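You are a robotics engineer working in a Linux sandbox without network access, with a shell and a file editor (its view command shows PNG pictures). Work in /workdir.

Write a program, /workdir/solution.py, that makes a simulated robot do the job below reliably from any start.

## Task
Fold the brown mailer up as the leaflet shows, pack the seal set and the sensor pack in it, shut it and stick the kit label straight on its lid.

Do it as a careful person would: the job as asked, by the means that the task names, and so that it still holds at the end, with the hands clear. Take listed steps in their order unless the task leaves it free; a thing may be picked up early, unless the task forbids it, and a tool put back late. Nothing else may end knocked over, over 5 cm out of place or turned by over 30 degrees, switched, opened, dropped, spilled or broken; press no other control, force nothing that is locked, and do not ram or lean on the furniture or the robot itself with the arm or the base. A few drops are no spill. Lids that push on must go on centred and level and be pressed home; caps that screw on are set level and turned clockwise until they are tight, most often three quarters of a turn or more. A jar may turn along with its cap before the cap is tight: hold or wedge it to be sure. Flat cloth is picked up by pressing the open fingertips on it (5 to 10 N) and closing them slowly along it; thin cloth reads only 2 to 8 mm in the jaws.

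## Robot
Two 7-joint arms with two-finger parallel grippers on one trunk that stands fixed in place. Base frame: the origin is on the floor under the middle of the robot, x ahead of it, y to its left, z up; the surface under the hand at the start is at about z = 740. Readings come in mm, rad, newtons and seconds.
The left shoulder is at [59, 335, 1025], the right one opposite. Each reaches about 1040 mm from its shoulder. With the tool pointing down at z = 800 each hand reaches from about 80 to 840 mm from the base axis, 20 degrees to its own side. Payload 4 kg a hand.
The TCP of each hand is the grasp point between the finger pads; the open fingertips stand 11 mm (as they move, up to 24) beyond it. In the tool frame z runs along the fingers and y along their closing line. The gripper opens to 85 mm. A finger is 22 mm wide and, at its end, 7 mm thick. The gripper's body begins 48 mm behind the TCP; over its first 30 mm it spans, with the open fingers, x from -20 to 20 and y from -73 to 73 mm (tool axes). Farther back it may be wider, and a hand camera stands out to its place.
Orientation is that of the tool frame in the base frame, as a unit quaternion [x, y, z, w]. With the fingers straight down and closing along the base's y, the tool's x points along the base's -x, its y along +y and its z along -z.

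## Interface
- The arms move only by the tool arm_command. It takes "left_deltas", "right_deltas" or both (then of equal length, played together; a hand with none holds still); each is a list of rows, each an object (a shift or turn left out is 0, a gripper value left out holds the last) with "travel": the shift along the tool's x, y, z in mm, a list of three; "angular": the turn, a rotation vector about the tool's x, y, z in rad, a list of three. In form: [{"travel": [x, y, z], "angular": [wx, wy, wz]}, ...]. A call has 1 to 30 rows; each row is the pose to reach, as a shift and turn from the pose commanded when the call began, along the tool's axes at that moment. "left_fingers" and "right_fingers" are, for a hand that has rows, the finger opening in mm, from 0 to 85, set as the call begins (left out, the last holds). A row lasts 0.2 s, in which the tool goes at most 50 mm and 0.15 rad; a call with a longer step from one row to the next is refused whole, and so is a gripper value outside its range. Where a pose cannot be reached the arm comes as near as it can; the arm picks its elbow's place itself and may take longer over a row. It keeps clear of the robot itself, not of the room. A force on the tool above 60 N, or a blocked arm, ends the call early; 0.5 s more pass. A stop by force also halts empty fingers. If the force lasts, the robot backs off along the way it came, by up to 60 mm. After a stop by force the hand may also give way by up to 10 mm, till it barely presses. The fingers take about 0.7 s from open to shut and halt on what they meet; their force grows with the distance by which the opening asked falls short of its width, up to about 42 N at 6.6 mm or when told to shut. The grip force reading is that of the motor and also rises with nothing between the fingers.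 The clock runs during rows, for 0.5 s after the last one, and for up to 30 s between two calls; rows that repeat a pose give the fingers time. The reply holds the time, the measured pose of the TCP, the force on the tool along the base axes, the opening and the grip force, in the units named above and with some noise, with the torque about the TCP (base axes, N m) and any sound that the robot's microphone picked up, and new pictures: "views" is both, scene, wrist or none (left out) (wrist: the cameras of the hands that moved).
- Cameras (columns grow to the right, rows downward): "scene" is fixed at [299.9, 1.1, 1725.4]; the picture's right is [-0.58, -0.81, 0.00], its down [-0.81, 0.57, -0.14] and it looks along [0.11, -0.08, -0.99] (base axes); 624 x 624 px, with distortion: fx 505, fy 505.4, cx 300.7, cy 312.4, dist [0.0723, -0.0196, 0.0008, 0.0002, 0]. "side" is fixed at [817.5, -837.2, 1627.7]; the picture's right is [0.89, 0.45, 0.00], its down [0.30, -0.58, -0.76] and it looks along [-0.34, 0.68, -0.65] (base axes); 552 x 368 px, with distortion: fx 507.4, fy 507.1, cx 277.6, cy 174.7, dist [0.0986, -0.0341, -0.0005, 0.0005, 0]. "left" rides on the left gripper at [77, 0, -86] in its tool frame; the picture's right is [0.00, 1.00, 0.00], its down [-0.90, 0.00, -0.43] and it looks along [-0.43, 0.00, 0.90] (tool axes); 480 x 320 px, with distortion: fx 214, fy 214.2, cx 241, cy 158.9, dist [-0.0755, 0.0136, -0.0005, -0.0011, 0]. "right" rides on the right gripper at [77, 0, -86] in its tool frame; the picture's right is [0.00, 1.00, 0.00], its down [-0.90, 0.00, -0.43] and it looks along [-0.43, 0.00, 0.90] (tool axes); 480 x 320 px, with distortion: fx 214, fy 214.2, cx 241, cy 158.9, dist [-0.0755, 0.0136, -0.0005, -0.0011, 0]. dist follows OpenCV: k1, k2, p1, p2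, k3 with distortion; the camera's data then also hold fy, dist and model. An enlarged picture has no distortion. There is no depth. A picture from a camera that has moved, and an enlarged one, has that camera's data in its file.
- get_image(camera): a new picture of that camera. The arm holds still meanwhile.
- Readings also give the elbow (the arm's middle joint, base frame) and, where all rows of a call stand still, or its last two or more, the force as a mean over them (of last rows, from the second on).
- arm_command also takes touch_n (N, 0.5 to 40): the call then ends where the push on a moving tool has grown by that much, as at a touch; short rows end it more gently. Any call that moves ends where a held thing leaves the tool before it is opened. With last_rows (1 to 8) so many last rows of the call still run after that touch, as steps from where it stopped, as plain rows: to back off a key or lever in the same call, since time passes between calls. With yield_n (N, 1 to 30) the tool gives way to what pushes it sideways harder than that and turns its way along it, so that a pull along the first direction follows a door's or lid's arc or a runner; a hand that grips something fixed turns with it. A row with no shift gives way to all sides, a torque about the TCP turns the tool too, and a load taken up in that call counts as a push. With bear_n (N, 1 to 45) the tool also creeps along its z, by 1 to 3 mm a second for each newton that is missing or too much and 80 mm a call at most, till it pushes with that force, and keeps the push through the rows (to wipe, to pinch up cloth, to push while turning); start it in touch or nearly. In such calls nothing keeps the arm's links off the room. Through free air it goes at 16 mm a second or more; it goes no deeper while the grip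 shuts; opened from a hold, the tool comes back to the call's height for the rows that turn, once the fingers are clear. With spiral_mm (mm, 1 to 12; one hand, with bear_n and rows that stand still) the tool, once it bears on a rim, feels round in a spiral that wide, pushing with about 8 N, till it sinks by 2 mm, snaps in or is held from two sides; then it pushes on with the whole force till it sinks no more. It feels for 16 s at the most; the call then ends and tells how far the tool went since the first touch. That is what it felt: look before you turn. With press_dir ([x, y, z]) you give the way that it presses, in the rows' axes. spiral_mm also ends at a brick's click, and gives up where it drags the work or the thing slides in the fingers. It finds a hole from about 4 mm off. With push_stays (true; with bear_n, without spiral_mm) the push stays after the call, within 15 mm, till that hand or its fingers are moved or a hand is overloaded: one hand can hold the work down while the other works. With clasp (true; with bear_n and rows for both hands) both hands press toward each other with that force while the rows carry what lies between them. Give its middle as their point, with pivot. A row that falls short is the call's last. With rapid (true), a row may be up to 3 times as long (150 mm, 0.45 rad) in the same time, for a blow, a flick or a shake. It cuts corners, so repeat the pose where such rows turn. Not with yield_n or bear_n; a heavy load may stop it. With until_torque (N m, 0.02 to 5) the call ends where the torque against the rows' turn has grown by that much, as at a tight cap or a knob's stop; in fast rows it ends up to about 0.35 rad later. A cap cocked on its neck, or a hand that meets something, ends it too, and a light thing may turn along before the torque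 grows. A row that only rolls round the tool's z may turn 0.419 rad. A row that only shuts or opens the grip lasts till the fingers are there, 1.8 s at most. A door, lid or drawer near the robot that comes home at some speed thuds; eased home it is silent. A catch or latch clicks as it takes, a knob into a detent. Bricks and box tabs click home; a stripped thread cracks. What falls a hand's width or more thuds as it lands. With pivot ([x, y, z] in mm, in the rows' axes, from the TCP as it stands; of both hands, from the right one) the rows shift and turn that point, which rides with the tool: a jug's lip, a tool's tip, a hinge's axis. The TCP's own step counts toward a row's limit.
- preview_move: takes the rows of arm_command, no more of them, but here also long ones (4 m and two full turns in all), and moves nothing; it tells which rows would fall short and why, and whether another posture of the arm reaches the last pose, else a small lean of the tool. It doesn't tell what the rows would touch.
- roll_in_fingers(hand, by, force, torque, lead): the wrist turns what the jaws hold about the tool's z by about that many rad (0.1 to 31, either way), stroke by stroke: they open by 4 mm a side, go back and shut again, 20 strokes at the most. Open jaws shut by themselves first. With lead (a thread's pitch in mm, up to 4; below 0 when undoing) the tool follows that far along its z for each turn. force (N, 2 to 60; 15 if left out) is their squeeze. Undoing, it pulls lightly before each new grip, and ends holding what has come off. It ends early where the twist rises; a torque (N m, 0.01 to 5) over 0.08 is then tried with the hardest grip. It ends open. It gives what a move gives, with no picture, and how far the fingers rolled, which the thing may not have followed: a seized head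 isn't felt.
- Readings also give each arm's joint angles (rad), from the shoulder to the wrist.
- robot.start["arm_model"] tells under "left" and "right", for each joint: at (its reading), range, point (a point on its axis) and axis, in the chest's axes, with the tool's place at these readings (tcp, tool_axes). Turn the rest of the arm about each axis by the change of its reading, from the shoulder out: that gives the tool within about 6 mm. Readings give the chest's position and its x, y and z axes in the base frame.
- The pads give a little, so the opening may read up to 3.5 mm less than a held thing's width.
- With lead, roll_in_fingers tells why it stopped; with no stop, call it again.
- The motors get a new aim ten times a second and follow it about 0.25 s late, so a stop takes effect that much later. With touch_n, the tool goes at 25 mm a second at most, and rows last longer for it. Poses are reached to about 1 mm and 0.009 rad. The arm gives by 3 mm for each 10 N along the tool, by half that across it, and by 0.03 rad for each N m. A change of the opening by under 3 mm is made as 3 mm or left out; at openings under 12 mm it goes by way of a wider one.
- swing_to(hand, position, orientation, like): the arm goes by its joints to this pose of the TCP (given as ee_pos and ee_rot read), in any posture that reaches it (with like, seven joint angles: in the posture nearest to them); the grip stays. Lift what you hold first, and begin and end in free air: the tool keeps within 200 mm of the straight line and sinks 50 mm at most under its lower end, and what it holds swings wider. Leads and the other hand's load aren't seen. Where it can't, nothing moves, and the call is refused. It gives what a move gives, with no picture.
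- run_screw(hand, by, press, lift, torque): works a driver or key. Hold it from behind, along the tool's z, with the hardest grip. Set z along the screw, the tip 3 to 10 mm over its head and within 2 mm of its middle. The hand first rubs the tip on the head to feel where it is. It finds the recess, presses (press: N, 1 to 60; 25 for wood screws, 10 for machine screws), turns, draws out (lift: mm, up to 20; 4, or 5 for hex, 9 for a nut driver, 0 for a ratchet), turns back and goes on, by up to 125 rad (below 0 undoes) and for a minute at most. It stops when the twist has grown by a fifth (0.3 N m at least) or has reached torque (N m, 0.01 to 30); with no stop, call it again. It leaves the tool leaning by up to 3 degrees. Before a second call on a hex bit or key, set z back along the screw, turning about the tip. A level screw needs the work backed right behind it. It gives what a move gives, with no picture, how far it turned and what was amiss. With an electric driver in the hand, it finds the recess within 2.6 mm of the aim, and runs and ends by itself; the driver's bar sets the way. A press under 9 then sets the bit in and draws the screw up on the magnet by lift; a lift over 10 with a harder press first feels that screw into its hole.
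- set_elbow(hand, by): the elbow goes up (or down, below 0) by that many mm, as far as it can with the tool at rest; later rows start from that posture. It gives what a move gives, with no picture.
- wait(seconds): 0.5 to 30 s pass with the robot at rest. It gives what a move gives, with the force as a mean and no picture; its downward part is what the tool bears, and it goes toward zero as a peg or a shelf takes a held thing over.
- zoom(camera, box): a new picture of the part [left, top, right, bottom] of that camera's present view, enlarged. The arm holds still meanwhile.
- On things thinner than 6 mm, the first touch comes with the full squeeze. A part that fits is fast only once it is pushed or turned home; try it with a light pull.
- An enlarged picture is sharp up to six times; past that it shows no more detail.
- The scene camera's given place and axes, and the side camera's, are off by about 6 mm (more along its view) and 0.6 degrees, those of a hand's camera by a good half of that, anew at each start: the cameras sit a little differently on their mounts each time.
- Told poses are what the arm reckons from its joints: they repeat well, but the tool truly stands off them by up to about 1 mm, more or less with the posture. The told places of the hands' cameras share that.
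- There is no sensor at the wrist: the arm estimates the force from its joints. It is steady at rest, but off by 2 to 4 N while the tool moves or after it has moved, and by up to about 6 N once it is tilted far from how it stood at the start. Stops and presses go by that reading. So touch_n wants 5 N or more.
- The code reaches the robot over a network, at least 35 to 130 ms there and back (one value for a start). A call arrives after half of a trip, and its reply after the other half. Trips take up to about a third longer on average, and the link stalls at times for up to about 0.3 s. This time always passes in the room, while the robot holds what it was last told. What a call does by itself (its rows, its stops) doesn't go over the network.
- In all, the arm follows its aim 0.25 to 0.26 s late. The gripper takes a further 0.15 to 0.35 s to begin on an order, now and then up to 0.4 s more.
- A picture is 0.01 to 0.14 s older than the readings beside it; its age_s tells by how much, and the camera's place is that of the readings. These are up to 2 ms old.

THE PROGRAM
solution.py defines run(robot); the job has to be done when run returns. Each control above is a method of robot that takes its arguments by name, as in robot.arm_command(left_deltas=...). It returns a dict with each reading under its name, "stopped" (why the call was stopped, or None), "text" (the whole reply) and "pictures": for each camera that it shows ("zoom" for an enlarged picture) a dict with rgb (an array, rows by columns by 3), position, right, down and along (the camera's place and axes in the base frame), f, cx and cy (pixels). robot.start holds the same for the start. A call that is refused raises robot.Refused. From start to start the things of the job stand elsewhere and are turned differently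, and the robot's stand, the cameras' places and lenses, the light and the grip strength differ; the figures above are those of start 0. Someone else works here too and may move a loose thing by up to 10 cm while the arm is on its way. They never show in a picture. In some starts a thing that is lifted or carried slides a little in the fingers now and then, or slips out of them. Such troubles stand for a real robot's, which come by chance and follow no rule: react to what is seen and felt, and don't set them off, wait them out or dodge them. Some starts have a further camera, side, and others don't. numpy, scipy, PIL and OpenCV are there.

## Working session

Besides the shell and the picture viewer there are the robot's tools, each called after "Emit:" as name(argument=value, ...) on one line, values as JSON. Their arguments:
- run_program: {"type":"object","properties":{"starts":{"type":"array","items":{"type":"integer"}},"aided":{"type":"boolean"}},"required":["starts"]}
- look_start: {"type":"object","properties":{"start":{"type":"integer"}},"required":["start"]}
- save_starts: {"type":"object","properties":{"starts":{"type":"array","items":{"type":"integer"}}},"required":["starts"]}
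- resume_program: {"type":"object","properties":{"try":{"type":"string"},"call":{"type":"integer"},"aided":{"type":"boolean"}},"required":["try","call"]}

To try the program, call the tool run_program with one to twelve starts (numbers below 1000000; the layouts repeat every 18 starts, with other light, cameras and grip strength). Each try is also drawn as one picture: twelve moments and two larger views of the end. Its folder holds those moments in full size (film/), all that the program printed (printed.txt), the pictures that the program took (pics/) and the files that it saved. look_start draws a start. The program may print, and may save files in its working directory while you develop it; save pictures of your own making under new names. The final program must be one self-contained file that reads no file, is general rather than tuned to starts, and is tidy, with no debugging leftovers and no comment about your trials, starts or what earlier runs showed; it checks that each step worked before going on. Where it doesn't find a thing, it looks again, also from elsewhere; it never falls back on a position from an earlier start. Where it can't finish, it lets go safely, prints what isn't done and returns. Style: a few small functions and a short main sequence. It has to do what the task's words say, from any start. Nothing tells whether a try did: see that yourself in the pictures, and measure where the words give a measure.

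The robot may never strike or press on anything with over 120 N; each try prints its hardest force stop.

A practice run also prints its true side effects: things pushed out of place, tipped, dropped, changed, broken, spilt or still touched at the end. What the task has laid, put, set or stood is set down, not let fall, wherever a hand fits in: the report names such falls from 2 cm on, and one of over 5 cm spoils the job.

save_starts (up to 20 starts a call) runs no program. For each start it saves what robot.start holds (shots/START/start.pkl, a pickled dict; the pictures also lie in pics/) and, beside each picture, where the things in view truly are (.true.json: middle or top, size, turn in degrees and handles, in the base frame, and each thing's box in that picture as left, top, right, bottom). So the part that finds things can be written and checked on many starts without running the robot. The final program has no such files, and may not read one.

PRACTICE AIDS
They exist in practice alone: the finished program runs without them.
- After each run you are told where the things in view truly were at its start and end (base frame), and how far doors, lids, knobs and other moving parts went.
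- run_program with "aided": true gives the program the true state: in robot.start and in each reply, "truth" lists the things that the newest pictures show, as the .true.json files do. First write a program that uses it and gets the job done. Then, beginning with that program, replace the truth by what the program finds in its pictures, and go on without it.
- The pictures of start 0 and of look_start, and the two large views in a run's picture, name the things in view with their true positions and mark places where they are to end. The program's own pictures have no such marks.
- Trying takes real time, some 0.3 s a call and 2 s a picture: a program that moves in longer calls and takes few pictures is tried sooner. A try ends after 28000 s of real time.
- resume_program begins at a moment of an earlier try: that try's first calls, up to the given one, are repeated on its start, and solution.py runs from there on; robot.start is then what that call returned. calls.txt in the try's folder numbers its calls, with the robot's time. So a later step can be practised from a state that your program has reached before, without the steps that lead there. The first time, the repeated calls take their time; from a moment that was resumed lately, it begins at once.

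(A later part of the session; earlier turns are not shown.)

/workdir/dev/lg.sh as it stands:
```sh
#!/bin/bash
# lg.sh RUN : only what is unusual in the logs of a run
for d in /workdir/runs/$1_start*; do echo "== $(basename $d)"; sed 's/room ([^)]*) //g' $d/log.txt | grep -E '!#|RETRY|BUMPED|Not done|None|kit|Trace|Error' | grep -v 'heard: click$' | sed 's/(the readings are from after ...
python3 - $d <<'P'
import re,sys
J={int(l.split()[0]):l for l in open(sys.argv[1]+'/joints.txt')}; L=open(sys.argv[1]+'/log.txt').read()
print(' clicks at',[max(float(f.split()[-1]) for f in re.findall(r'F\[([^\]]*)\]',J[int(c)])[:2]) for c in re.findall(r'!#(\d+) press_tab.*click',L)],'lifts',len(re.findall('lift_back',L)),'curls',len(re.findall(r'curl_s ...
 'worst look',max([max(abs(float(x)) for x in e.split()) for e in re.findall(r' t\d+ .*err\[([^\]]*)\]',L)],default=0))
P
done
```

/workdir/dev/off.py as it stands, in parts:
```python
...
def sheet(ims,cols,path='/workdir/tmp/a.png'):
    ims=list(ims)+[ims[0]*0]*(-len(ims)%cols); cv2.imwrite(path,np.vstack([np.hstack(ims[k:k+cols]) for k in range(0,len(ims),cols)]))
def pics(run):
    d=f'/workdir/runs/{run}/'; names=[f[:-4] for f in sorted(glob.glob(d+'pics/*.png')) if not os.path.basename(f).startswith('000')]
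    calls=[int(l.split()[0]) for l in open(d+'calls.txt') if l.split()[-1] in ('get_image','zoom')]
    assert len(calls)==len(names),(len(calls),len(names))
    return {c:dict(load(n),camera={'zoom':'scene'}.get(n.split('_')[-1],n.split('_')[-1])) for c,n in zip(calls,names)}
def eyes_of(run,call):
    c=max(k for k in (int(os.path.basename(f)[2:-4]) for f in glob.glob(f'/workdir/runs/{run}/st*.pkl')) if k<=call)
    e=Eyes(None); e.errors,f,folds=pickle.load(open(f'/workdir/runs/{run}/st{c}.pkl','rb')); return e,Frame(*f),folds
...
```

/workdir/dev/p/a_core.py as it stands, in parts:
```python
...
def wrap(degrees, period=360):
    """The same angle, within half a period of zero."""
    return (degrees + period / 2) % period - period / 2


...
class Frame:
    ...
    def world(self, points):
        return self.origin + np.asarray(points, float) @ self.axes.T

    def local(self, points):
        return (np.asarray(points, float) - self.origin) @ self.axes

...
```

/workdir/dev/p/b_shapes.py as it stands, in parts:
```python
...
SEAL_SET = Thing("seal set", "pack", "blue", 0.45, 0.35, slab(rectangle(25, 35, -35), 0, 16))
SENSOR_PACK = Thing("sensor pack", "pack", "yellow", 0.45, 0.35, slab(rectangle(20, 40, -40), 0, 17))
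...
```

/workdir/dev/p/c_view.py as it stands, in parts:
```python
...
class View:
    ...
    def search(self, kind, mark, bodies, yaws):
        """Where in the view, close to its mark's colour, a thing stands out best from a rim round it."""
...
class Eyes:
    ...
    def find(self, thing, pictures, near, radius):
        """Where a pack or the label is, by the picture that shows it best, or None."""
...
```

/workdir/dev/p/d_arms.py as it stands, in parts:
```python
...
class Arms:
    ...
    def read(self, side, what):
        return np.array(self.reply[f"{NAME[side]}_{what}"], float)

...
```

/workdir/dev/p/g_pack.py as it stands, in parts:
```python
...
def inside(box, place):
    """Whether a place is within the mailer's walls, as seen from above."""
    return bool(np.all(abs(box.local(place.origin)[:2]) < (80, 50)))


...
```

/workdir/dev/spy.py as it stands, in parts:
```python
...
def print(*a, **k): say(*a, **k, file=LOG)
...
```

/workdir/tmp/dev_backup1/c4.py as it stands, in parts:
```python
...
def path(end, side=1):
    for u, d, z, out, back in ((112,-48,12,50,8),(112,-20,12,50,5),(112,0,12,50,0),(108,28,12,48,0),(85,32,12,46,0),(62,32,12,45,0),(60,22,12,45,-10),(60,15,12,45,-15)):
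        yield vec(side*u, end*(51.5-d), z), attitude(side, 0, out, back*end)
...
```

```bash
cd /workdir/dev; cat > ends.py <<'E'
import sys,glob,cv2,numpy as np
ims=[]
for d in sorted(glob.glob(f'/workdir/runs/{sys.argv[1]}_start*')):
    z=sorted(glob.glob(d+'/pics/*_zoom.png'))[-1]; l=sorted(glob.glob(d+'/pics/*_left.png'))[-1]
    a=cv2.resize(cv2.imread(z),(240,240)); b=cv2.resize(cv2.imread(l)[:240,60:420],(280,240))
    ims.append(cv2.putText(np.hstack([a,b]),d.split('_')[-1],(4,16),0,.6,(0,255,255),2))
ims+=[ims[0]*0]*(-len(ims)%3)
cv2.imwrite('/workdir/tmp/a.png',np.vstack([np.hstack(ims[k:k+3]) for k in range(0,len(ims),3)]))
E
python3 ends.py 078; ./lg.sh 078 | grep -v 'kit\|aside'
```

```text
== 078_start100
 clicks at [50.0, 18.0] lifts 2 curls 2 worst look 0
== 078_start101
 clicks at [39.0, 12.0] lifts 2 curls 2 worst look 0
== 078_start102
   !#280 press_tab:955 heard: click | stopped in row 3 (left hand): left
 clicks at [17.0, -1.0] lifts 2 curls 2 worst look 0
== 078_start103
   !#290 press_tab:955 heard: click | stopped in row 3 (left hand): left
 clicks at [51.0, 3.0] lifts 2 curls 2 worst look 0
== 078_start104
   !#229 press_tab:955 heard: click | stopped in row 3 (right hand): left
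 clicks at [4.0, 23.0] lifts 2 curls 2 worst look 0
== 078_start105
 clicks at [48.0, 2.0] lifts 2 curls 2 worst look 0
```

View /workdir/tmp/a.png

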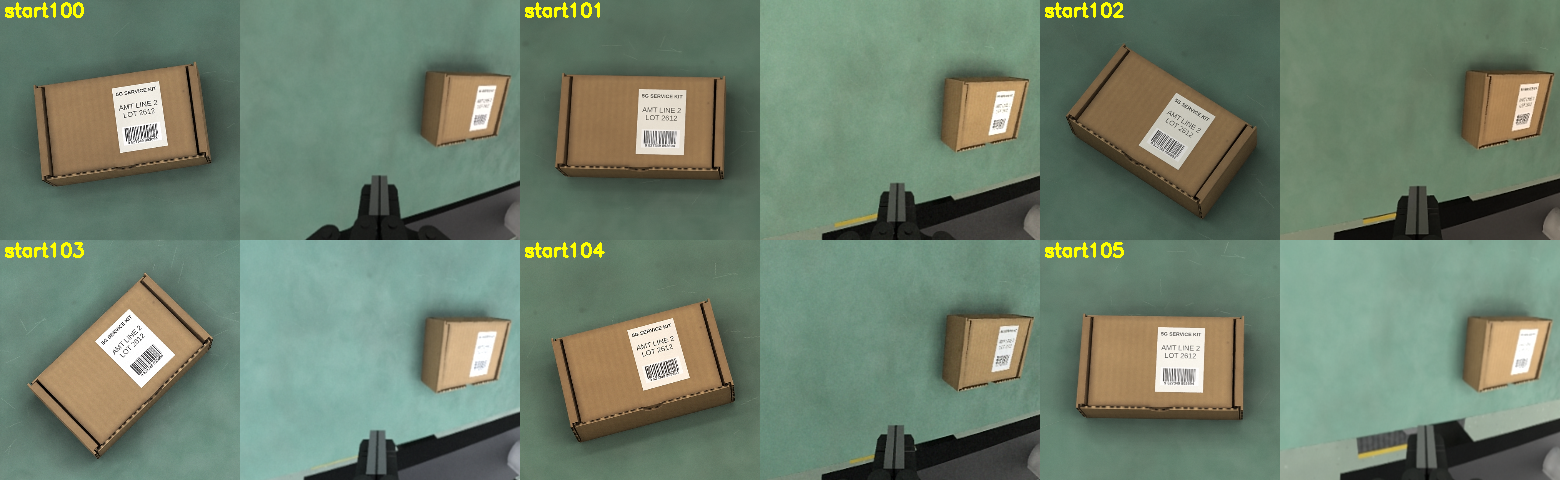

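Emit:
run_program(starts=[106,107,108,109,110,111])

```text
start 106: the program ran to its end; ended at 896 s after 496 calls; force stops 0; side effects: none; picture: runs/079_start106/film.png
truly, at the start (base frame, mm): brown mailer middle [490.0, 165.0, 741.0], turned -102.0 degrees; seal set middle [579.0, 488.0, 748.0], turned -169.0 degrees; brown mailer inside top [494.0, 164.0, 743.0], turned -102.0 degrees; sensor pack middle [738.0, 392.0, 748.0], turned -7.0 degrees; kit label middle [566.0, -307.0, 815.0], turned -87.0 degrees; brown mailer right inner wall middle [453.0, -11.0, 741.0], turned to -0.0 degrees (shut 90.0, open 0.0); brown mailer left inner wall middle [527.0, 341.0, 741.0], turned to -0.0 degrees (shut 90.0, open 0.0); brown mailer right wall top middle [459.0, 20.0, 741.0], turned to -0.0 degrees (shut 90.0, open 0.0); brown mailer right front ear middle [391.0, 76.0, 741.0], turned to -0.0 degrees (shut 90.0, open 0.0); brown mailer left wall top middle [520.0, 311.0, 741.0], turned to -0.0 degrees (shut 90.0, open 0.0); brown mailer right outer wall middle [466.0, 51.0, 741.0], turned to -0.0 degrees (shut 90.0, open 0.0); brown mailer left front ear middle [435.0, 286.0, 741.0], turned to -0.0 degrees (shut 90.0, open 0.0); brown mailer left outer wall middle [514.0, 280.0, 741.0], turned to -0.0 degrees (shut 90.0, open 0.0); brown mailer right back ear middle [544.0, 44.0, 741.0], turned to 0.0 degrees (shut 90.0, open 0.0); brown mailer left back ear middle [589.0, 254.0, 741.0], turned to 0.0 degrees (shut 90.0, open 0.0); brown mailer front wall middle [412.0, 182.0, 741.0], turned to 0.0 degrees (shut 90.0, open 0.0)
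truly, at the end (base frame, mm): brown mailer middle [414.0, 89.0, 741.0], turned -85.0 degrees; seal set middle [417.0, 127.0, 751.0], turned 177.0 degrees; brown mailer inside top [418.0, 89.0, 743.0], turned -85.0 degrees; sensor pack middle [419.0, 61.0, 751.0], turned 4.0 degrees; kit label middle [414.0, 67.0, 798.0], turned -86.0 degrees; brown mailer right wall top middle [421.0, 4.0, 799.0], turned to 81.8 degrees (shut 90.0, open 0.0); brown mailer left wall top middle [406.0, 174.0, 799.0], turned to 82.9 degrees (shut 90.0, open 0.0); brown mailer right outer wall middle [421.0, 0.0, 770.0], turned to 89.6 degrees (shut 90.0, open 0.0); brown mailer left outer wall middle [406.0, 177.0, 770.0], turned to 89.5 degrees (shut 90.0, open 0.0); brown mailer right inner wall middle [421.0, 7.0, 772.0], turned to 97.4 degrees (shut 90.0, open 0.0); brown mailer right front ear middle [392.0, 1.0, 769.0], turned to 89.4 degrees (shut 90.0, open 0.0); brown mailer right back ear middle [449.0, 6.0, 768.0], turned to 89.5 degrees (shut 90.0, open 0.0); brown mailer left inner wall middle [407.0, 170.0, 772.0], turned to 96.3 degrees (shut 90.0, open 0.0); brown mailer right lid wing middle [421.0, 16.0, 776.0], turned to 102.6 degrees (shut 90.0, open 0.0); brown mailer left back ear middle [435.0, 176.0, 768.0], turned to 89.5 degrees (shut 90.0, open 0.0); brown mailer left front ear middle [377.0, 171.0, 769.0], turned to 89.4 degrees (shut 90.0, open 0.0)
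truly, parts that move: brown mailer right inner wall turns from 90 (shut) to 0 (open) degrees: -0 at the start, -0 to 121.7 on the way, 97.4 at the end; brown mailer left inner wall turns from 90 (shut) to 0 (open) degrees: -0 at the start, -0 to 99 on the way, 96.3 at the end; brown mailer right wall top turns from 90 (shut) to 0 (open) degrees: -0 at the start, -0.8 to 84.4 on the way, 81.8 at the end; brown mailer right front ear turns from 90 (shut) to 0 (open) degrees: -0 at the start, -72.7 to 167.1 on the way, 89.4 at the end; brown mailer left wall top turns from 90 (shut) to 0 (open) degrees: -0 at the start, -0.3 to 98.4 on the way, 82.9 at the end; brown mailer right outer wall turns from 90 (shut) to 0 (open) degrees: -0 at the start, -1.2 to 90.5 on the way, 89.6 at the end; brown mailer left front ear turns from 90 (shut) to 0 (open) degrees: -0 at the start, -72.7 to 155.7 on the way, 89.4 at the end; brown mailer left outer wall turns from 90 (shut) to 0 (open) degrees: -0 at the start, -3.5 to 89.6 on the way, 89.5 at the end
 #496 see_on_lid:1200 kit  (417,69,-86) err

start 107: the program ran to its end; ended at 870 s after 475 calls; force stops 0; side effects: none; picture: runs/079_start107/film.png
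truly, at the start (base frame, mm): brown mailer middle [333.0, 135.0, 741.0], turned -114.0 degrees; seal set middle [328.0, 447.0, 748.0], turned 61.0 degrees; brown mailer inside top [337.0, 134.0, 743.0], turned -114.0 degrees; sensor pack middle [561.0, 332.0, 748.0], turned -119.0 degrees; kit label middle [390.0, -220.0, 815.0], turned -72.0 degrees; brown mailer right back ear middle [362.0, 6.0, 741.0], turned to 0.0 degrees (shut 90.0, open 0.0); brown mailer right lid wing middle [440.0, -18.0, 741.0], turned to 0.0 degrees (shut 90.0, open 0.0); brown mailer right wall top middle [274.0, -1.0, 741.0], turned to -0.0 degrees (shut 90.0, open 0.0); brown mailer right outer wall middle [286.0, 28.0, 741.0], turned to -0.0 degrees (shut 90.0, open 0.0); brown mailer right inner wall middle [261.0, -29.0, 741.0], turned to -0.0 degrees (shut 90.0, open 0.0); label dispenser middle [471.0, -194.0, 797.0], turned -72.0 degrees; brown mailer back wall middle [407.0, 103.0, 741.0], turned to -0.0 degrees (shut 90.0, open 0.0); brown mailer lid middle [478.0, 72.0, 741.0], turned to -0.0 degrees (shut 90.0, open 0.0); brown mailer right front ear middle [218.0, 68.0, 741.0], turned to -0.0 degrees (shut 90.0, open 0.0); brown mailer tuck flap middle [547.0, 42.0, 741.0], turned to -0.0 degrees (shut 90.0, open 0.0); brown mailer front wall middle [260.0, 167.0, 741.0], turned to 0.0 degrees (shut 90.0, open 0.0)
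truly, at the end (base frame, mm): brown mailer middle [416.0, 154.0, 741.0], turned -87.0 degrees; seal set middle [414.0, 192.0, 751.0], turned 1.0 degrees; brown mailer inside top [420.0, 155.0, 743.0], turned -87.0 degrees; sensor pack middle [417.0, 122.0, 751.0], turned -176.0 degrees; kit label middle [417.0, 133.0, 798.0], turned -87.0 degrees; label dispenser middle [471.0, -194.0, 797.0], turned -72.0 degrees; brown mailer right wall top middle [421.0, 69.0, 799.0], turned to 76.0 degrees (shut 90.0, open 0.0); brown mailer left wall top middle [411.0, 239.0, 799.0], turned to 80.9 degrees (shut 90.0, open 0.0); brown mailer right outer wall middle [421.0, 66.0, 770.0], turned to 89.7 degrees (shut 90.0, open 0.0); brown mailer left outer wall middle [411.0, 243.0, 770.0], turned to 89.6 degrees (shut 90.0, open 0.0); brown mailer right inner wall middle [420.0, 73.0, 772.0], turned to 103.1 degrees (shut 90.0, open 0.0); brown mailer right front ear middle [391.0, 68.0, 769.0], turned to 89.5 degrees (shut 90.0, open 0.0); brown mailer left inner wall middle [412.0, 236.0, 772.0], turned to 98.3 degrees (shut 90.0, open 0.0); brown mailer right back ear middle [449.0, 71.0, 768.0], turned to 89.5 degrees (shut 90.0, open 0.0); brown mailer left back ear middle [440.0, 241.0, 768.0], turned to 89.5 degrees (shut 90.0, open 0.0); brown mailer left front ear middle [382.0, 238.0, 769.0], turned to 89.4 degrees (shut 90.0, open 0.0)
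truly, parts that move: brown mailer right back ear turns from 90 (shut) to 0 (open) degrees: 0 at the start, -45.9 to 172 on the way, 89.5 at the end; brown mailer right lid wing turns from 90 (shut) to 0 (open) degrees: 0 at the start, 0 to 172 on the way, 102.7 at the end; brown mailer right wall top turns from 90 (shut) to 0 (open) degrees: -0 at the start, -2.3 to 79.9 on the way, 76 at the end; brown mailer right outer wall turns from 90 (shut) to 0 (open) degrees: -0 at the start, -1.2 to 90.5 on the way, 89.7 at the end; brown mailer right inner wall turns from 90 (shut) to 0 (open) degrees: -0 at the start, -0 to 134.3 on the way, 103.1 at the end; brown mailer back wall turns from 90 (shut) to 0 (open) degrees: -0 at the start, -1.3 to 156.1 on the way, 91.1 at the end; brown mailer lid turns from 90 (shut) to 0 (open) degrees: -0 at the start, -6.2 to 91.5 on the way, 91.5 at the end; brown mailer right front ear turns from 90 (shut) to 0 (open) degrees: -0 at the start, -73.6 to 165.7 on the way, 89.5 at the end
 #475 see_on_lid:1200 kit  (418,133,-87) err

start 108: the program ran to its end; ended at 886 s after 473 calls; force stops 0; side effects: none; picture: runs/079_start108/film.png
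truly, at the start (base frame, mm): brown mailer middle [368.0, -28.0, 741.0], turned -108.0 degrees; seal set middle [571.0, 192.0, 748.0], turned -169.0 degrees; brown mailer inside top [371.0, -29.0, 743.0], turned -108.0 degrees; sensor pack middle [469.0, 273.0, 748.0], turned 141.0 degrees; kit label middle [508.0, -305.0, 815.0], turned -79.0 degrees; brown mailer left inner wall middle [424.0, 142.0, 741.0], turned to -0.0 degrees (shut 90.0, open 0.0); brown mailer right back ear middle [408.0, -155.0, 741.0], turned to 0.0 degrees (shut 90.0, open 0.0); brown mailer left wall top middle [415.0, 113.0, 741.0], turned to -0.0 degrees (shut 90.0, open 0.0); brown mailer right lid wing middle [488.0, -171.0, 741.0], turned to 0.0 degrees (shut 90.0, open 0.0); brown mailer back wall middle [444.0, -53.0, 741.0], turned to -0.0 degrees (shut 90.0, open 0.0); brown mailer lid middle [518.0, -78.0, 741.0], turned to -0.0 degrees (shut 90.0, open 0.0); brown mailer left outer wall middle [405.0, 83.0, 741.0], turned to -0.0 degrees (shut 90.0, open 0.0); brown mailer right outer wall middle [331.0, -139.0, 741.0], turned to -0.0 degrees (shut 90.0, open 0.0); brown mailer left back ear middle [476.0, 49.0, 741.0], turned to 0.0 degrees (shut 90.0, open 0.0); brown mailer right wall top middle [321.0, -169.0, 741.0], turned to -0.0 degrees (shut 90.0, open 0.0); brown mailer right inner wall middle [311.0, -199.0, 741.0], turned to -0.0 degrees (shut 90.0, open 0.0)
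truly, at the end (base frame, mm): brown mailer middle [420.0, 93.0, 741.0], turned -86.0 degrees; seal set middle [418.0, 127.0, 751.0], turned -178.0 degrees; brown mailer inside top [424.0, 93.0, 743.0], turned -86.0 degrees; sensor pack middle [423.0, 58.0, 751.0], turned -175.0 degrees; kit label middle [424.0, 75.0, 798.0], turned -89.0 degrees; brown mailer right wall top middle [426.0, 8.0, 798.0], turned to 90.9 degrees (shut 90.0, open 0.0); brown mailer left wall top middle [414.0, 178.0, 799.0], turned to 82.4 degrees (shut 90.0, open 0.0); brown mailer right outer wall middle [427.0, 4.0, 770.0], turned to 89.5 degrees (shut 90.0, open 0.0); brown mailer left outer wall middle [414.0, 181.0, 770.0], turned to 89.6 degrees (shut 90.0, open 0.0); label dispenser middle [592.0, -289.0, 797.0], turned -79.0 degrees; brown mailer left inner wall middle [414.0, 174.0, 772.0], turned to 96.8 degrees (shut 90.0, open 0.0); brown mailer right inner wall middle [426.0, 12.0, 771.0], turned to 88.3 degrees (shut 90.0, open 0.0); brown mailer right front ear middle [397.0, 6.0, 769.0], turned to 89.4 degrees (shut 90.0, open 0.0); brown mailer left front ear middle [385.0, 176.0, 769.0], turned to 89.4 degrees (shut 90.0, open 0.0); brown mailer right back ear middle [455.0, 10.0, 768.0], turned to 89.4 degrees (shut 90.0, open 0.0); brown mailer left back ear middle [443.0, 180.0, 768.0], turned to 89.5 degrees (shut 90.0, open 0.0)
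truly, parts that move: brown mailer left inner wall turns from 90 (shut) to 0 (open) degrees: -0 at the start, -0.1 to 99.3 on the way, 96.8 at the end; brown mailer right back ear turns from 90 (shut) to 0 (open) degrees: 0 at the start, -42 to 165.3 on the way, 89.4 at the end; brown mailer left wall top turns from 90 (shut) to 0 (open) degrees: -0 at the start, -0.5 to 99.3 on the way, 82.4 at the end; brown mailer right lid wing turns from 90 (shut) to 0 (open) degrees: 0 at the start, 0 to 172 on the way, 102.9 at the end; brown mailer back wall turns from 90 (shut) to 0 (open) degrees: -0 at the start, -1.3 to 154.7 on the way, 91.1 at the end; brown mailer lid turns from 90 (shut) to 0 (open) degrees: -0 at the start, -3.4 to 91.5 on the way, 91.5 at the end; brown mailer left outer wall turns from 90 (shut) to 0 (open) degrees: -0 at the start, -3.6 to 90.5 on the way, 89.6 at the end; brown mailer right outer wall turns from 90 (shut) to 0 (open) degrees: -0 at the start, -1.3 to 90.5 on the way, 89.5 at the end
 #473 see_on_lid:1200 kit  (423,74,-89) err

start 109: the program ran to its end; ended at 838 s after 461 calls; force stops 0; side effects: none; picture: runs/079_start109/film.png
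truly, at the start (base frame, mm): brown mailer middle [347.0, 5.0, 741.0], turned -79.0 degrees; seal set middle [482.0, 299.0, 748.0], turned 54.0 degrees; brown mailer inside top [351.0, 5.0, 743.0], turned -79.0 degrees; sensor pack middle [406.0, 426.0, 748.0], turned 173.0 degrees; kit label middle [368.0, -288.0, 815.0], turned -98.0 degrees; brown mailer right back ear middle [444.0, -86.0, 741.0], turned to 0.0 degrees (shut 90.0, open 0.0); label dispenser middle [452.0, -301.0, 797.0], turned -98.0 degrees; brown mailer right wall top middle [375.0, -142.0, 741.0], turned to -0.0 degrees (shut 90.0, open 0.0); brown mailer right inner wall middle [381.0, -172.0, 741.0], turned to -0.0 degrees (shut 90.0, open 0.0); brown mailer right outer wall middle [369.0, -110.0, 741.0], turned to -0.0 degrees (shut 90.0, open 0.0); brown mailer left lid wing middle [485.0, 130.0, 741.0], turned to 0.0 degrees (shut 90.0, open 0.0); brown mailer right lid wing middle [521.0, -61.0, 741.0], turned to 0.0 degrees (shut 90.0, open 0.0); brown mailer left back ear middle [404.0, 125.0, 741.0], turned to 0.0 degrees (shut 90.0, open 0.0); brown mailer right front ear middle [290.0, -116.0, 741.0], turned to -0.0 degrees (shut 90.0, open 0.0); brown mailer back wall middle [426.0, 20.0, 741.0], turned to -0.0 degrees (shut 90.0, open 0.0); brown mailer left inner wall middle [313.0, 181.0, 741.0], turned to -0.0 degrees (shut 90.0, open 0.0)
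truly, at the end (base frame, mm): brown mailer middle [416.0, 90.0, 741.0], turned -89.0 degrees; brown mailer inside top [420.0, 90.0, 743.0], turned -89.0 degrees; sensor pack middle [419.0, 58.0, 751.0], turned -178.0 degrees; kit label middle [418.0, 70.0, 798.0], turned -89.0 degrees; label dispenser middle [452.0, -301.0, 797.0], turned -98.0 degrees; brown mailer right wall top middle [418.0, 5.0, 799.0], turned to 76.6 degrees (shut 90.0, open 0.0); brown mailer left wall top middle [414.0, 175.0, 799.0], turned to 84.1 degrees (shut 90.0, open 0.0); brown mailer right outer wall middle [418.0, 1.0, 770.0], turned to 89.7 degrees (shut 90.0, open 0.0); brown mailer left outer wall middle [414.0, 178.0, 770.0], turned to 89.5 degrees (shut 90.0, open 0.0); brown mailer right inner wall middle [418.0, 8.0, 772.0], turned to 102.5 degrees (shut 90.0, open 0.0); brown mailer left inner wall middle [414.0, 171.0, 772.0], turned to 95.1 degrees (shut 90.0, open 0.0); brown mailer right front ear middle [389.0, 4.0, 769.0], turned to 89.5 degrees (shut 90.0, open 0.0); brown mailer left front ear middle [385.0, 174.0, 769.0], turned to 89.4 degrees (shut 90.0, open 0.0); brown mailer right back ear middle [447.0, 5.0, 768.0], turned to 89.5 degrees (shut 90.0, open 0.0); brown mailer left back ear middle [443.0, 176.0, 768.0], turned to 89.5 degrees (shut 90.0, open 0.0); brown mailer right lid wing middle [419.0, 17.0, 776.0], turned to 102.8 degrees (shut 90.0, open 0.0)
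truly, parts that move: brown mailer right back ear turns from 90 (shut) to 0 (open) degrees: 0 at the start, -46.8 to 169.4 on the way, 89.5 at the end; brown mailer right wall top turns from 90 (shut) to 0 (open) degrees: -0 at the start, -1.4 to 80 on the way, 76.6 at the end; brown mailer right inner wall turns from 90 (shut) to 0 (open) degrees: -0 at the start, -0 to 134.5 on the way, 102.5 at the end; brown mailer right outer wall turns from 90 (shut) to 0 (open) degrees: -0 at the start, -1.2 to 90.5 on the way, 89.7 at the end; brown mailer left lid wing turns from 90 (shut) to 0 (open) degrees: 0 at the start, 0 to 172 on the way, 103.1 at the end; brown mailer right lid wing turns from 90 (shut) to 0 (open) degrees: 0 at the start, 0 to 172 on the way, 102.8 at the end; brown mailer left back ear turns from 90 (shut) to 0 (open) degrees: 0 at the start, -46.8 to 170.5 on the way, 89.5 at the end; brown mailer right front ear turns from 90 (shut) to 0 (open) degrees: -0 at the start, -54.1 to 172 on the way, 89.5 at the end
 #461 see_on_lid:1200 kit  (418,70,-89) err

start 110: the program ran to its end; ended at 833 s after 452 calls; force stops 0; side effects: none; picture: runs/079_start110/film.png
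truly, at the start (base frame, mm): brown mailer middle [357.0, -27.0, 741.0], turned -71.0 degrees; seal set middle [460.0, 379.0, 748.0], turned 177.0 degrees; brown mailer inside top [361.0, -26.0, 743.0], turned -71.0 degrees; sensor pack middle [259.0, 218.0, 748.0], turned 160.0 degrees; kit label middle [519.0, -386.0, 815.0], turned -95.0 degrees; brown mailer right back ear middle [466.0, -103.0, 741.0], turned to 0.0 degrees (shut 90.0, open 0.0); brown mailer right outer wall middle [395.0, -138.0, 741.0], turned to -0.0 degrees (shut 90.0, open 0.0); brown mailer right wall top middle [406.0, -168.0, 741.0], turned to -0.0 degrees (shut 90.0, open 0.0); brown mailer left lid wing middle [475.0, 117.0, 741.0], turned to 0.0 degrees (shut 90.0, open 0.0); brown mailer right inner wall middle [416.0, -197.0, 741.0], turned to -0.0 degrees (shut 90.0, open 0.0); brown mailer right lid wing middle [539.0, -67.0, 741.0], turned to 0.0 degrees (shut 90.0, open 0.0); brown mailer right front ear middle [318.0, -154.0, 741.0], turned to -0.0 degrees (shut 90.0, open 0.0); brown mailer back wall middle [433.0, -1.0, 741.0], turned to -0.0 degrees (shut 90.0, open 0.0); brown mailer left back ear middle [396.0, 100.0, 741.0], turned to 0.0 degrees (shut 90.0, open 0.0); brown mailer lid middle [507.0, 25.0, 741.0], turned to -0.0 degrees (shut 90.0, open 0.0); brown mailer tuck flap middle [577.0, 49.0, 741.0], turned to -0.0 degrees (shut 90.0, open 0.0)
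truly, at the end (base frame, mm): brown mailer middle [414.0, 91.0, 741.0], turned -88.0 degrees; seal set middle [415.0, 127.0, 751.0], turned 179.0 degrees; brown mailer inside top [418.0, 91.0, 743.0], turned -88.0 degrees; sensor pack middle [414.0, 56.0, 751.0], turned -177.0 degrees; kit label middle [415.0, 68.0, 798.0], turned -87.0 degrees; brown mailer left wall top middle [412.0, 176.0, 799.0], turned to 80.6 degrees (shut 90.0, open 0.0); brown mailer right wall top middle [417.0, 6.0, 799.0], turned to 78.2 degrees (shut 90.0, open 0.0); brown mailer left outer wall middle [411.0, 180.0, 770.0], turned to 89.6 degrees (shut 90.0, open 0.0); brown mailer right outer wall middle [417.0, 3.0, 770.0], turned to 89.6 degrees (shut 90.0, open 0.0); brown mailer left inner wall middle [412.0, 172.0, 772.0], turned to 98.5 degrees (shut 90.0, open 0.0); brown mailer right inner wall middle [417.0, 10.0, 772.0], turned to 100.9 degrees (shut 90.0, open 0.0); brown mailer left front ear middle [382.0, 175.0, 769.0], turned to 89.4 degrees (shut 90.0, open 0.0); brown mailer left back ear middle [440.0, 177.0, 768.0], turned to 89.5 degrees (shut 90.0, open 0.0); brown mailer right front ear middle [388.0, 5.0, 769.0], turned to 89.5 degrees (shut 90.0, open 0.0); brown mailer right back ear middle [445.0, 7.0, 768.0], turned to 89.5 degrees (shut 90.0, open 0.0); brown mailer left lid wing middle [413.0, 163.0, 776.0], turned to 103.1 degrees (shut 90.0, open 0.0)
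truly, parts that move: brown mailer right back ear turns from 90 (shut) to 0 (open) degrees: 0 at the start, -43.6 to 172 on the way, 89.5 at the end; brown mailer right outer wall turns from 90 (shut) to 0 (open) degrees: -0 at the start, -1.3 to 90.4 on the way, 89.6 at the end; brown mailer right wall top turns from 90 (shut) to 0 (open) degrees: -0 at the start, -0.8 to 80 on the way, 78.2 at the end; brown mailer left lid wing turns from 90 (shut) to 0 (open) degrees: 0 at the start, 0 to 172 on the way, 103.1 at the end; brown mailer right inner wall turns from 90 (shut) to 0 (open) degrees: -0 at the start, -0 to 112.3 on the way, 100.9 at the end; brown mailer right lid wing turns from 90 (shut) to 0 (open) degrees: 0 at the start, 0 to 172 on the way, 102.8 at the end; brown mailer right front ear turns from 90 (shut) to 0 (open) degrees: -0 at the start, -71.7 to 167.6 on the way, 89.5 at the end; brown mailer back wall turns from 90 (shut) to 0 (open) degrees: -0 at the start, -1.4 to 155.2 on the way, 91.1 at the end
 #452 see_on_lid:1200 kit  (417,68,-88) err

start 111: the program ran to its end; ended at 953 s after 507 calls; force stops 0; side effects: none; picture: runs/079_start111/film.png
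truly, at the start (base frame, mm): brown mailer middle [340.0, -117.0, 741.0], turned -103.0 degrees; seal set middle [569.0, 50.0, 748.0], turned -91.0 degrees; brown mailer inside top [344.0, -118.0, 743.0], turned -103.0 degrees; sensor pack middle [483.0, 130.0, 748.0], turned -122.0 degrees; kit label middle [465.0, -415.0, 815.0], turned -127.0 degrees; brown mailer left wall top middle [373.0, 29.0, 741.0], turned to -0.0 degrees (shut 90.0, open 0.0); brown mailer left inner wall middle [380.0, 59.0, 741.0], turned to -0.0 degrees (shut 90.0, open 0.0); brown mailer left outer wall middle [366.0, -3.0, 741.0], turned to -0.0 degrees (shut 90.0, open 0.0); brown mailer right lid wing middle [473.0, -247.0, 741.0], turned to 0.0 degrees (shut 90.0, open 0.0); brown mailer left front ear middle [287.0, 5.0, 741.0], turned to -0.0 degrees (shut 90.0, open 0.0); brown mailer left back ear middle [440.0, -29.0, 741.0], turned to 0.0 degrees (shut 90.0, open 0.0); label dispenser middle [533.0, -466.0, 797.0], turned -127.0 degrees; brown mailer right back ear middle [393.0, -239.0, 741.0], turned to 0.0 degrees (shut 90.0, open 0.0); brown mailer tuck flap middle [567.0, -168.0, 741.0], turned to -0.0 degrees (shut 90.0, open 0.0); brown mailer lid middle [495.0, -152.0, 741.0], turned to -0.0 degrees (shut 90.0, open 0.0); brown mailer left lid wing middle [516.0, -57.0, 741.0], turned to 0.0 degrees (shut 90.0, open 0.0)
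truly, at the end (base frame, mm): brown mailer middle [420.0, 93.0, 741.0], turned -86.0 degrees; seal set middle [421.0, 126.0, 751.0], turned -178.0 degrees; brown mailer inside top [424.0, 94.0, 743.0], turned -86.0 degrees; sensor pack middle [425.0, 57.0, 751.0], turned -176.0 degrees; kit label middle [422.0, 72.0, 798.0], turned -86.0 degrees; brown mailer left wall top middle [415.0, 178.0, 799.0], turned to 81.0 degrees (shut 90.0, open 0.0); brown mailer right wall top middle [426.0, 8.0, 799.0], turned to 80.8 degrees (shut 90.0, open 0.0); brown mailer left outer wall middle [415.0, 182.0, 770.0], turned to 89.6 degrees (shut 90.0, open 0.0); brown mailer right outer wall middle [426.0, 5.0, 770.0], turned to 89.6 degrees (shut 90.0, open 0.0); brown mailer left inner wall middle [415.0, 175.0, 772.0], turned to 98.2 degrees (shut 90.0, open 0.0); brown mailer left front ear middle [386.0, 176.0, 769.0], turned to 89.4 degrees (shut 90.0, open 0.0); brown mailer right inner wall middle [426.0, 12.0, 772.0], turned to 98.3 degrees (shut 90.0, open 0.0); brown mailer left back ear middle [444.0, 180.0, 768.0], turned to 89.5 degrees (shut 90.0, open 0.0); brown mailer right front ear middle [397.0, 6.0, 769.0], turned to 89.4 degrees (shut 90.0, open 0.0); brown mailer right back ear middle [454.0, 10.0, 768.0], turned to 89.5 degrees (shut 90.0, open 0.0); brown mailer left lid wing middle [417.0, 165.0, 776.0], turned to 103.2 degrees (shut 90.0, open 0.0)
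truly, parts that move: brown mailer left wall top turns from 90 (shut) to 0 (open) degrees: -0 at the start, -0.5 to 99.2 on the way, 81 at the end; brown mailer left inner wall turns from 90 (shut) to 0 (open) degrees: -0 at the start, -0 to 109.1 on the way, 98.2 at the end; brown mailer left outer wall turns from 90 (shut) to 0 (open) degrees: -0 at the start, -3.7 to 90.4 on the way, 89.6 at the end; brown mailer right lid wing turns from 90 (shut) to 0 (open) degrees: 0 at the start, 0 to 172 on the way, 102.8 at the end; brown mailer left front ear turns from 90 (shut) to 0 (open) degrees: -0 at the start, -50.5 to 166.1 on the way, 89.4 at the end; brown mailer left back ear turns from 90 (shut) to 0 (open) degrees: 0 at the start, -40.8 to 171.6 on the way, 89.5 at the end; brown mailer right back ear turns from 90 (shut) to 0 (open) degrees: 0 at the start, -40.8 to 167.3 on the way, 89.5 at the end; brown mailer tuck flap turns from 90 (shut) to 0 (open) degrees: -0 at the start, -0 to 116 on the way, 88 at the end
 #507 see_on_lid:1200 kit  (422,70,-86) err
```

```bash
cd /workdir/dev; python3 ends.py 079; ./lg.sh 079 | grep -v 'kit\|aside'; tail -9 ../runs/079_start108/log.txt; python3 - <<'E'
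exec(open('/workdir/dev/off.py').read())
r='079_start109'; c=int(re.search(r'#(\d+) .*fold_lid',open(f'/workdir/runs/{r}/log.txt').read())[1]); P=pics(r)
ks=[k for k in P if k<=c and P[k]['camera']=='scene'][-2:]
im=np.hstack([cv2.resize(P[k]['rgb'][...,::-1].copy(),(390,390)) for k in ks]+[np.zeros((390,780,3),'u1')])
a=cv2.imread('/workdir/tmp/a.png'); cv2.imwrite('/workdir/tmp/a.png',np.vstack([a,im]))
E
```

```text
== 079_start106
   RETRY #394 shut the lid
   RETRY #416 shut the lid
 clicks at [52.0, 8.0] lifts 2 curls 2 worst look 0
== 079_start107
 clicks at [31.0, 18.0] lifts 2 curls 2 worst look 0
== 079_start108
   !#253 press_tab:955 heard: click | stopped in row 3 (right hand): left
 clicks at [2.0, 4.0] lifts 2 curls 2 worst look 0
== 079_start109
 clicks at [29.0, 23.0] lifts 2 curls 2 worst look 0
== 079_start110
 clicks at [25.0, 26.0] lifts 2 curls 2 worst look 0
== 079_start111
 #344 lies_well:1015 seal None err
   RETRY #346 pack the seal set
 clicks at [46.0, 2.0] lifts 2 curls 2 worst look 0
 #426 see_on_lid:1200 kit  None err
 #428 see_label:1172 kit  (506,-305,-80) err
 #435 t800 bring_label:1238 (419,93,-86) err | 
 #438 t803 bring_label:1240 (419,93,-86) err | 
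 #442 see_on_lid:1200 kit  (423,76,-88) err
 #455 t837 label_on_lid:1231 (419,93,-86) err | 
 #457 see_on_lid:1200 kit  (423,74,-89) err
 #471 t885 label_on_lid:1231 (420,93,-86) err | 
 #473 see_on_lid:1200 kit  (423,74,-89) err
```

View /workdir/tmp/a.png

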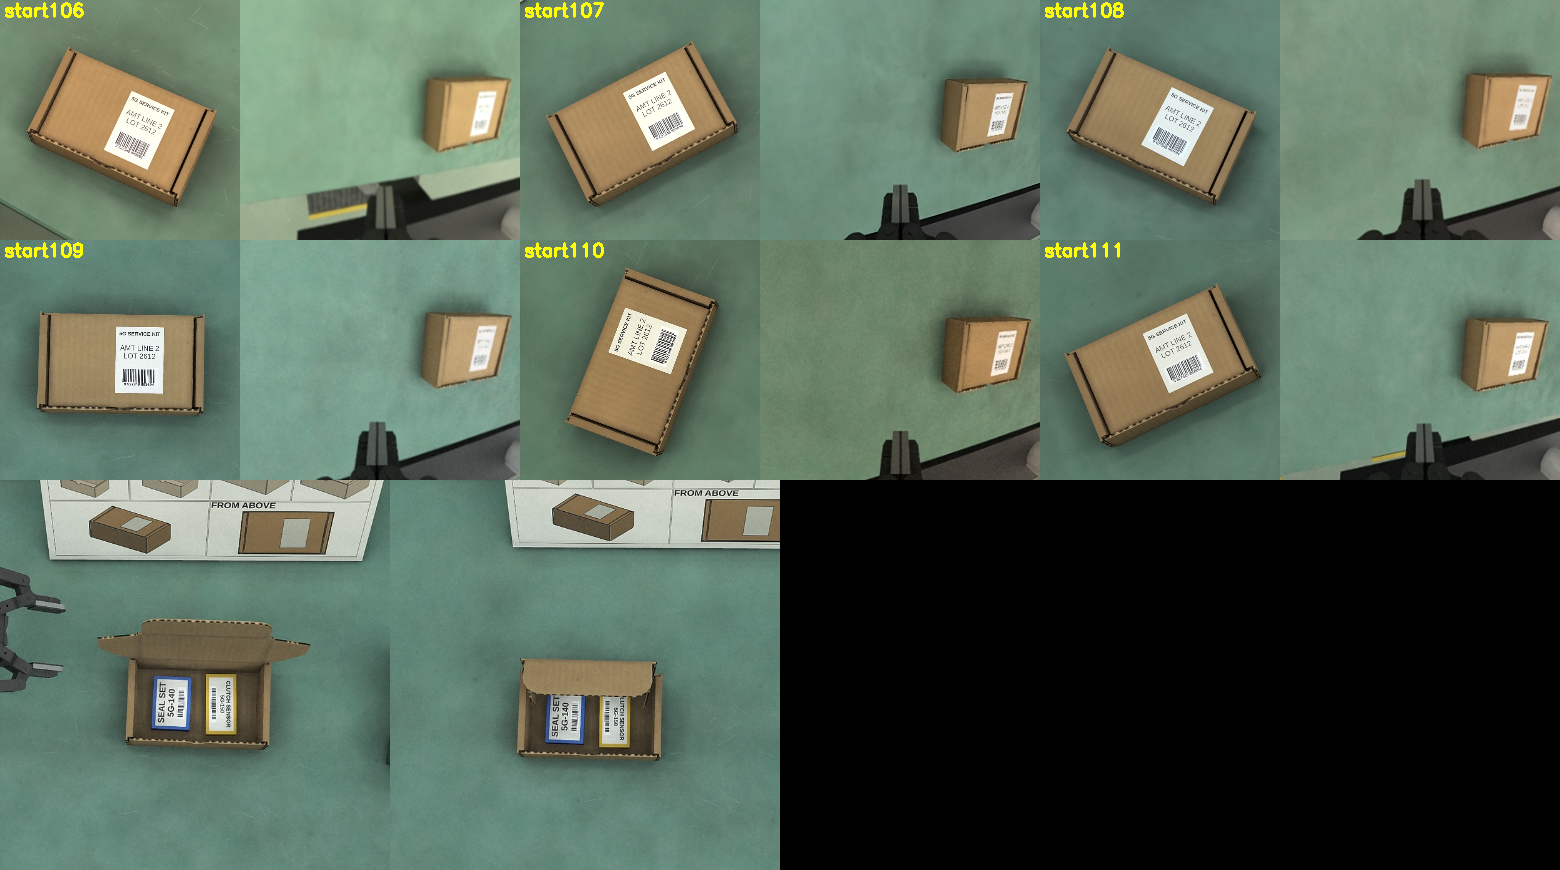

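```bash
cd /workdir/dev; grep -n 'lid~\|RETRY' ../runs/079_start106/log.txt | cut -c1-120; grep 'shut_lid' ../runs/079_start106/joints.txt | awk '{print $1,$2,$0}' | sed -E 's/^([0-9]+ [a-z_:0-9]+).* (F\[[^]]*\] w[0-9-]+ g[0-9-]+) \|.* (F\[[^]]*\] w[0-9-]+ g[0-9-]+).*/\1 \2 \3/' | sed -n '9,14p;23,28p;37,42p'; python3 - <<'E'
exec(open('/workdir/dev/off.py').read())
P=pics('079_start106'); Q=pics('079_start111')
ims=[P[c] for c in (392,393,394)]+[Q[c] for c in sorted(Q) if 335<c<=344][-3:]
sheet([cv2.resize(p['rgb'][...,::-1].copy(),(480,320)) for p in ims],3)
E
```

```text
7:   RETRY #30 set the seal set aside
10:   RETRY #42 set the seal set aside
14:   RETRY #57 set the sensor pack aside
32: #146 t276 fold_ears:858 (403,99,273) err front~74 back~71 lid~8 right front ear~77 right back ear~91 | 
37: #167 t317 fold_ears:858 (404,99,272) err front~67 back~67 lid~8 left front ear~76 left back ear~89 | 
67: #347 t631 grip_lid:1102 (458,2,-90) err lid~-2 | 
70: #394 t719 shut_lid:1162 (431,92,-86) err lid~79 | 
71:   RETRY #394 shut the lid
73: #416 t753 shut_lid:1162 (418,91,-86) err lid~82 | 
74:   RETRY #416 shut the lid
76: #438 t789 shut_lid:1162 (415,91,-86) err lid~90 | 
383 shut_lid:1155 F[ 2. -1.  4.] w59 g2 F[-1.  2. -1.] w0 g34
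384 shut_lid:1157 F[-1. -1.  2.] w58 g0 F[-2.  2. -1.] w0 g34
385 shut_lid:1157 F[-1. -1.  1.] w61 g0 F[-2.  2. -1.] w0 g34
386 shut_lid:1157 F[ 1. -2.  6.] w62 g1 F[-2.  3. -1.] w0 g34
387 shut_lid:1157 F[-4.  1. 15.] w61 g6 F[-2.  1. -0.] w0 g34
388 shut_lid:1158 F[-1. -2. -0.] w59 g0 F[-2. -0.  0.] w0 g34
406 shut_lid:1155 F[ 0. -2. -1.] w59 g0 F[-1.  2.  3.] w0 g35
407 shut_lid:1157 F[ 0. -3.  0.] w59 g0 F[-0.  2.  2.] w0 g34
408 shut_lid:1157 F[-0. -1.  5.] w59 g1 F[-2.  3.  1.] w0 g34
409 shut_lid:1157 F[-2.  0. 13.] w60 g5 F[-2.  3. -0.] w0 g34
410 shut_lid:1158 F[-1. -2.  1.] w59 g0 F[-2.  0. -0.] w0 g34
420 shut_lid:1146 F[-1. -2.  0.] w59 g0 F[-2.  1. -1.] w0 g34
429 shut_lid:1157 F[-0.  0.  0.] w59 g0 F[-2.  3. -0.] w0 g34
430 shut_lid:1157 F[-2. -1.  0.] w59 g0 F[-2.  1.  0.] w0 g34
431 shut_lid:1157 F[ 1. -2.  1.] w59 g0 F[-2.  1. -0.] w0 g34
432 shut_lid:1158 F[-1. -1.  0.] w59 g0 F[-1.  1. -0.] w0 g34
```

View /workdir/tmp/a.png

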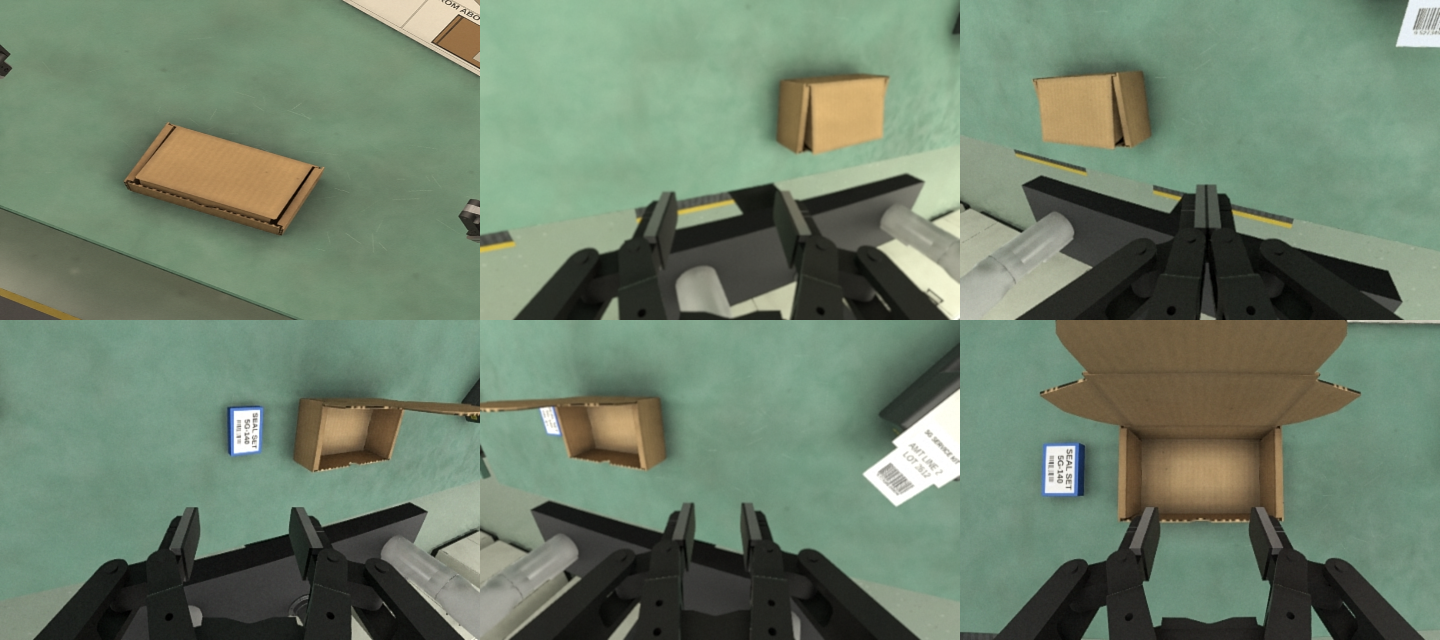

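```bash
cd /workdir/dev; cat > pk.py <<'E'
exec(open('/workdir/dev/off.py').read())
for d in sorted(sum([glob.glob(f'/workdir/runs/{a}_start*') for a in sys.argv[1:]],[])):
    r=os.path.basename(d); P=pics(r); out=[]
    for c in [int(l.split()[0])+1 for l in open(d+'/joints.txt') if 'lies_well' in l]:
        e,box,folds=eyes_of(r,c); s=''
        for pack in (SEAL_SET,SENSOR_PACK):
            p=e.find(pack,[P[c]],box,110)
            if p and inside(box,p):
                u,v,_=box.local(p.world(pack.bodies[0])).T; q=box.local(p.origin)
                s+=f' {pack.name[:4]}({q[0]:.0f},{q[1]:.0f},{wrap(p.yaw-box.yaw,180):.0f}) u{abs(u).max():.0f}'
        out.append(s)
    print(r[4:],' |'.join(out))
E
python3 pk.py 078 079
```

```text
start100  seal(-29,2,-1) u55 | seal(-34,4,-2) u60 sens(34,2,-0) u54
start101  seal(-28,3,-1) u53 | seal(-33,4,-3) u59 sens(35,5,-1) u55
start102  seal(-30,3,-1) u56 | seal(-33,4,-2) u60 sens(34,5,1) u55
start103  seal(-30,3,-1) u56 | seal(-33,3,-2) u60 sens(31,2,2) u52
start104  seal(-29,2,-1) u55 | seal(-33,3,-2) u59 sens(33,0,3) u55
start105  seal(-28,3,0) u53 | seal(-32,3,-2) u59 sens(32,1,1) u52
start106  seal(-27,3,-1) u53 | seal(-33,5,-6) u62 sens(32,-0,1) u53
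start107  seal(-27,3,-0) u52 | seal(-32,4,-3) u58 sens(35,1,1) u55
start108  seal(-29,2,-1) u55 | seal(-33,3,-2) u60 sens(31,0,2) u52
start109  seal(-31,3,-0) u56 | seal(-33,3,-1) u59 sens(34,2,2) u55
start110  seal(-29,2,-1) u55 | seal(-33,2,-3) u60 sens(32,-1,1) u52
start111  | seal(-28,3,0) u53 | seal(-31,4,-2) u57 sens(33,2,1) u54
```

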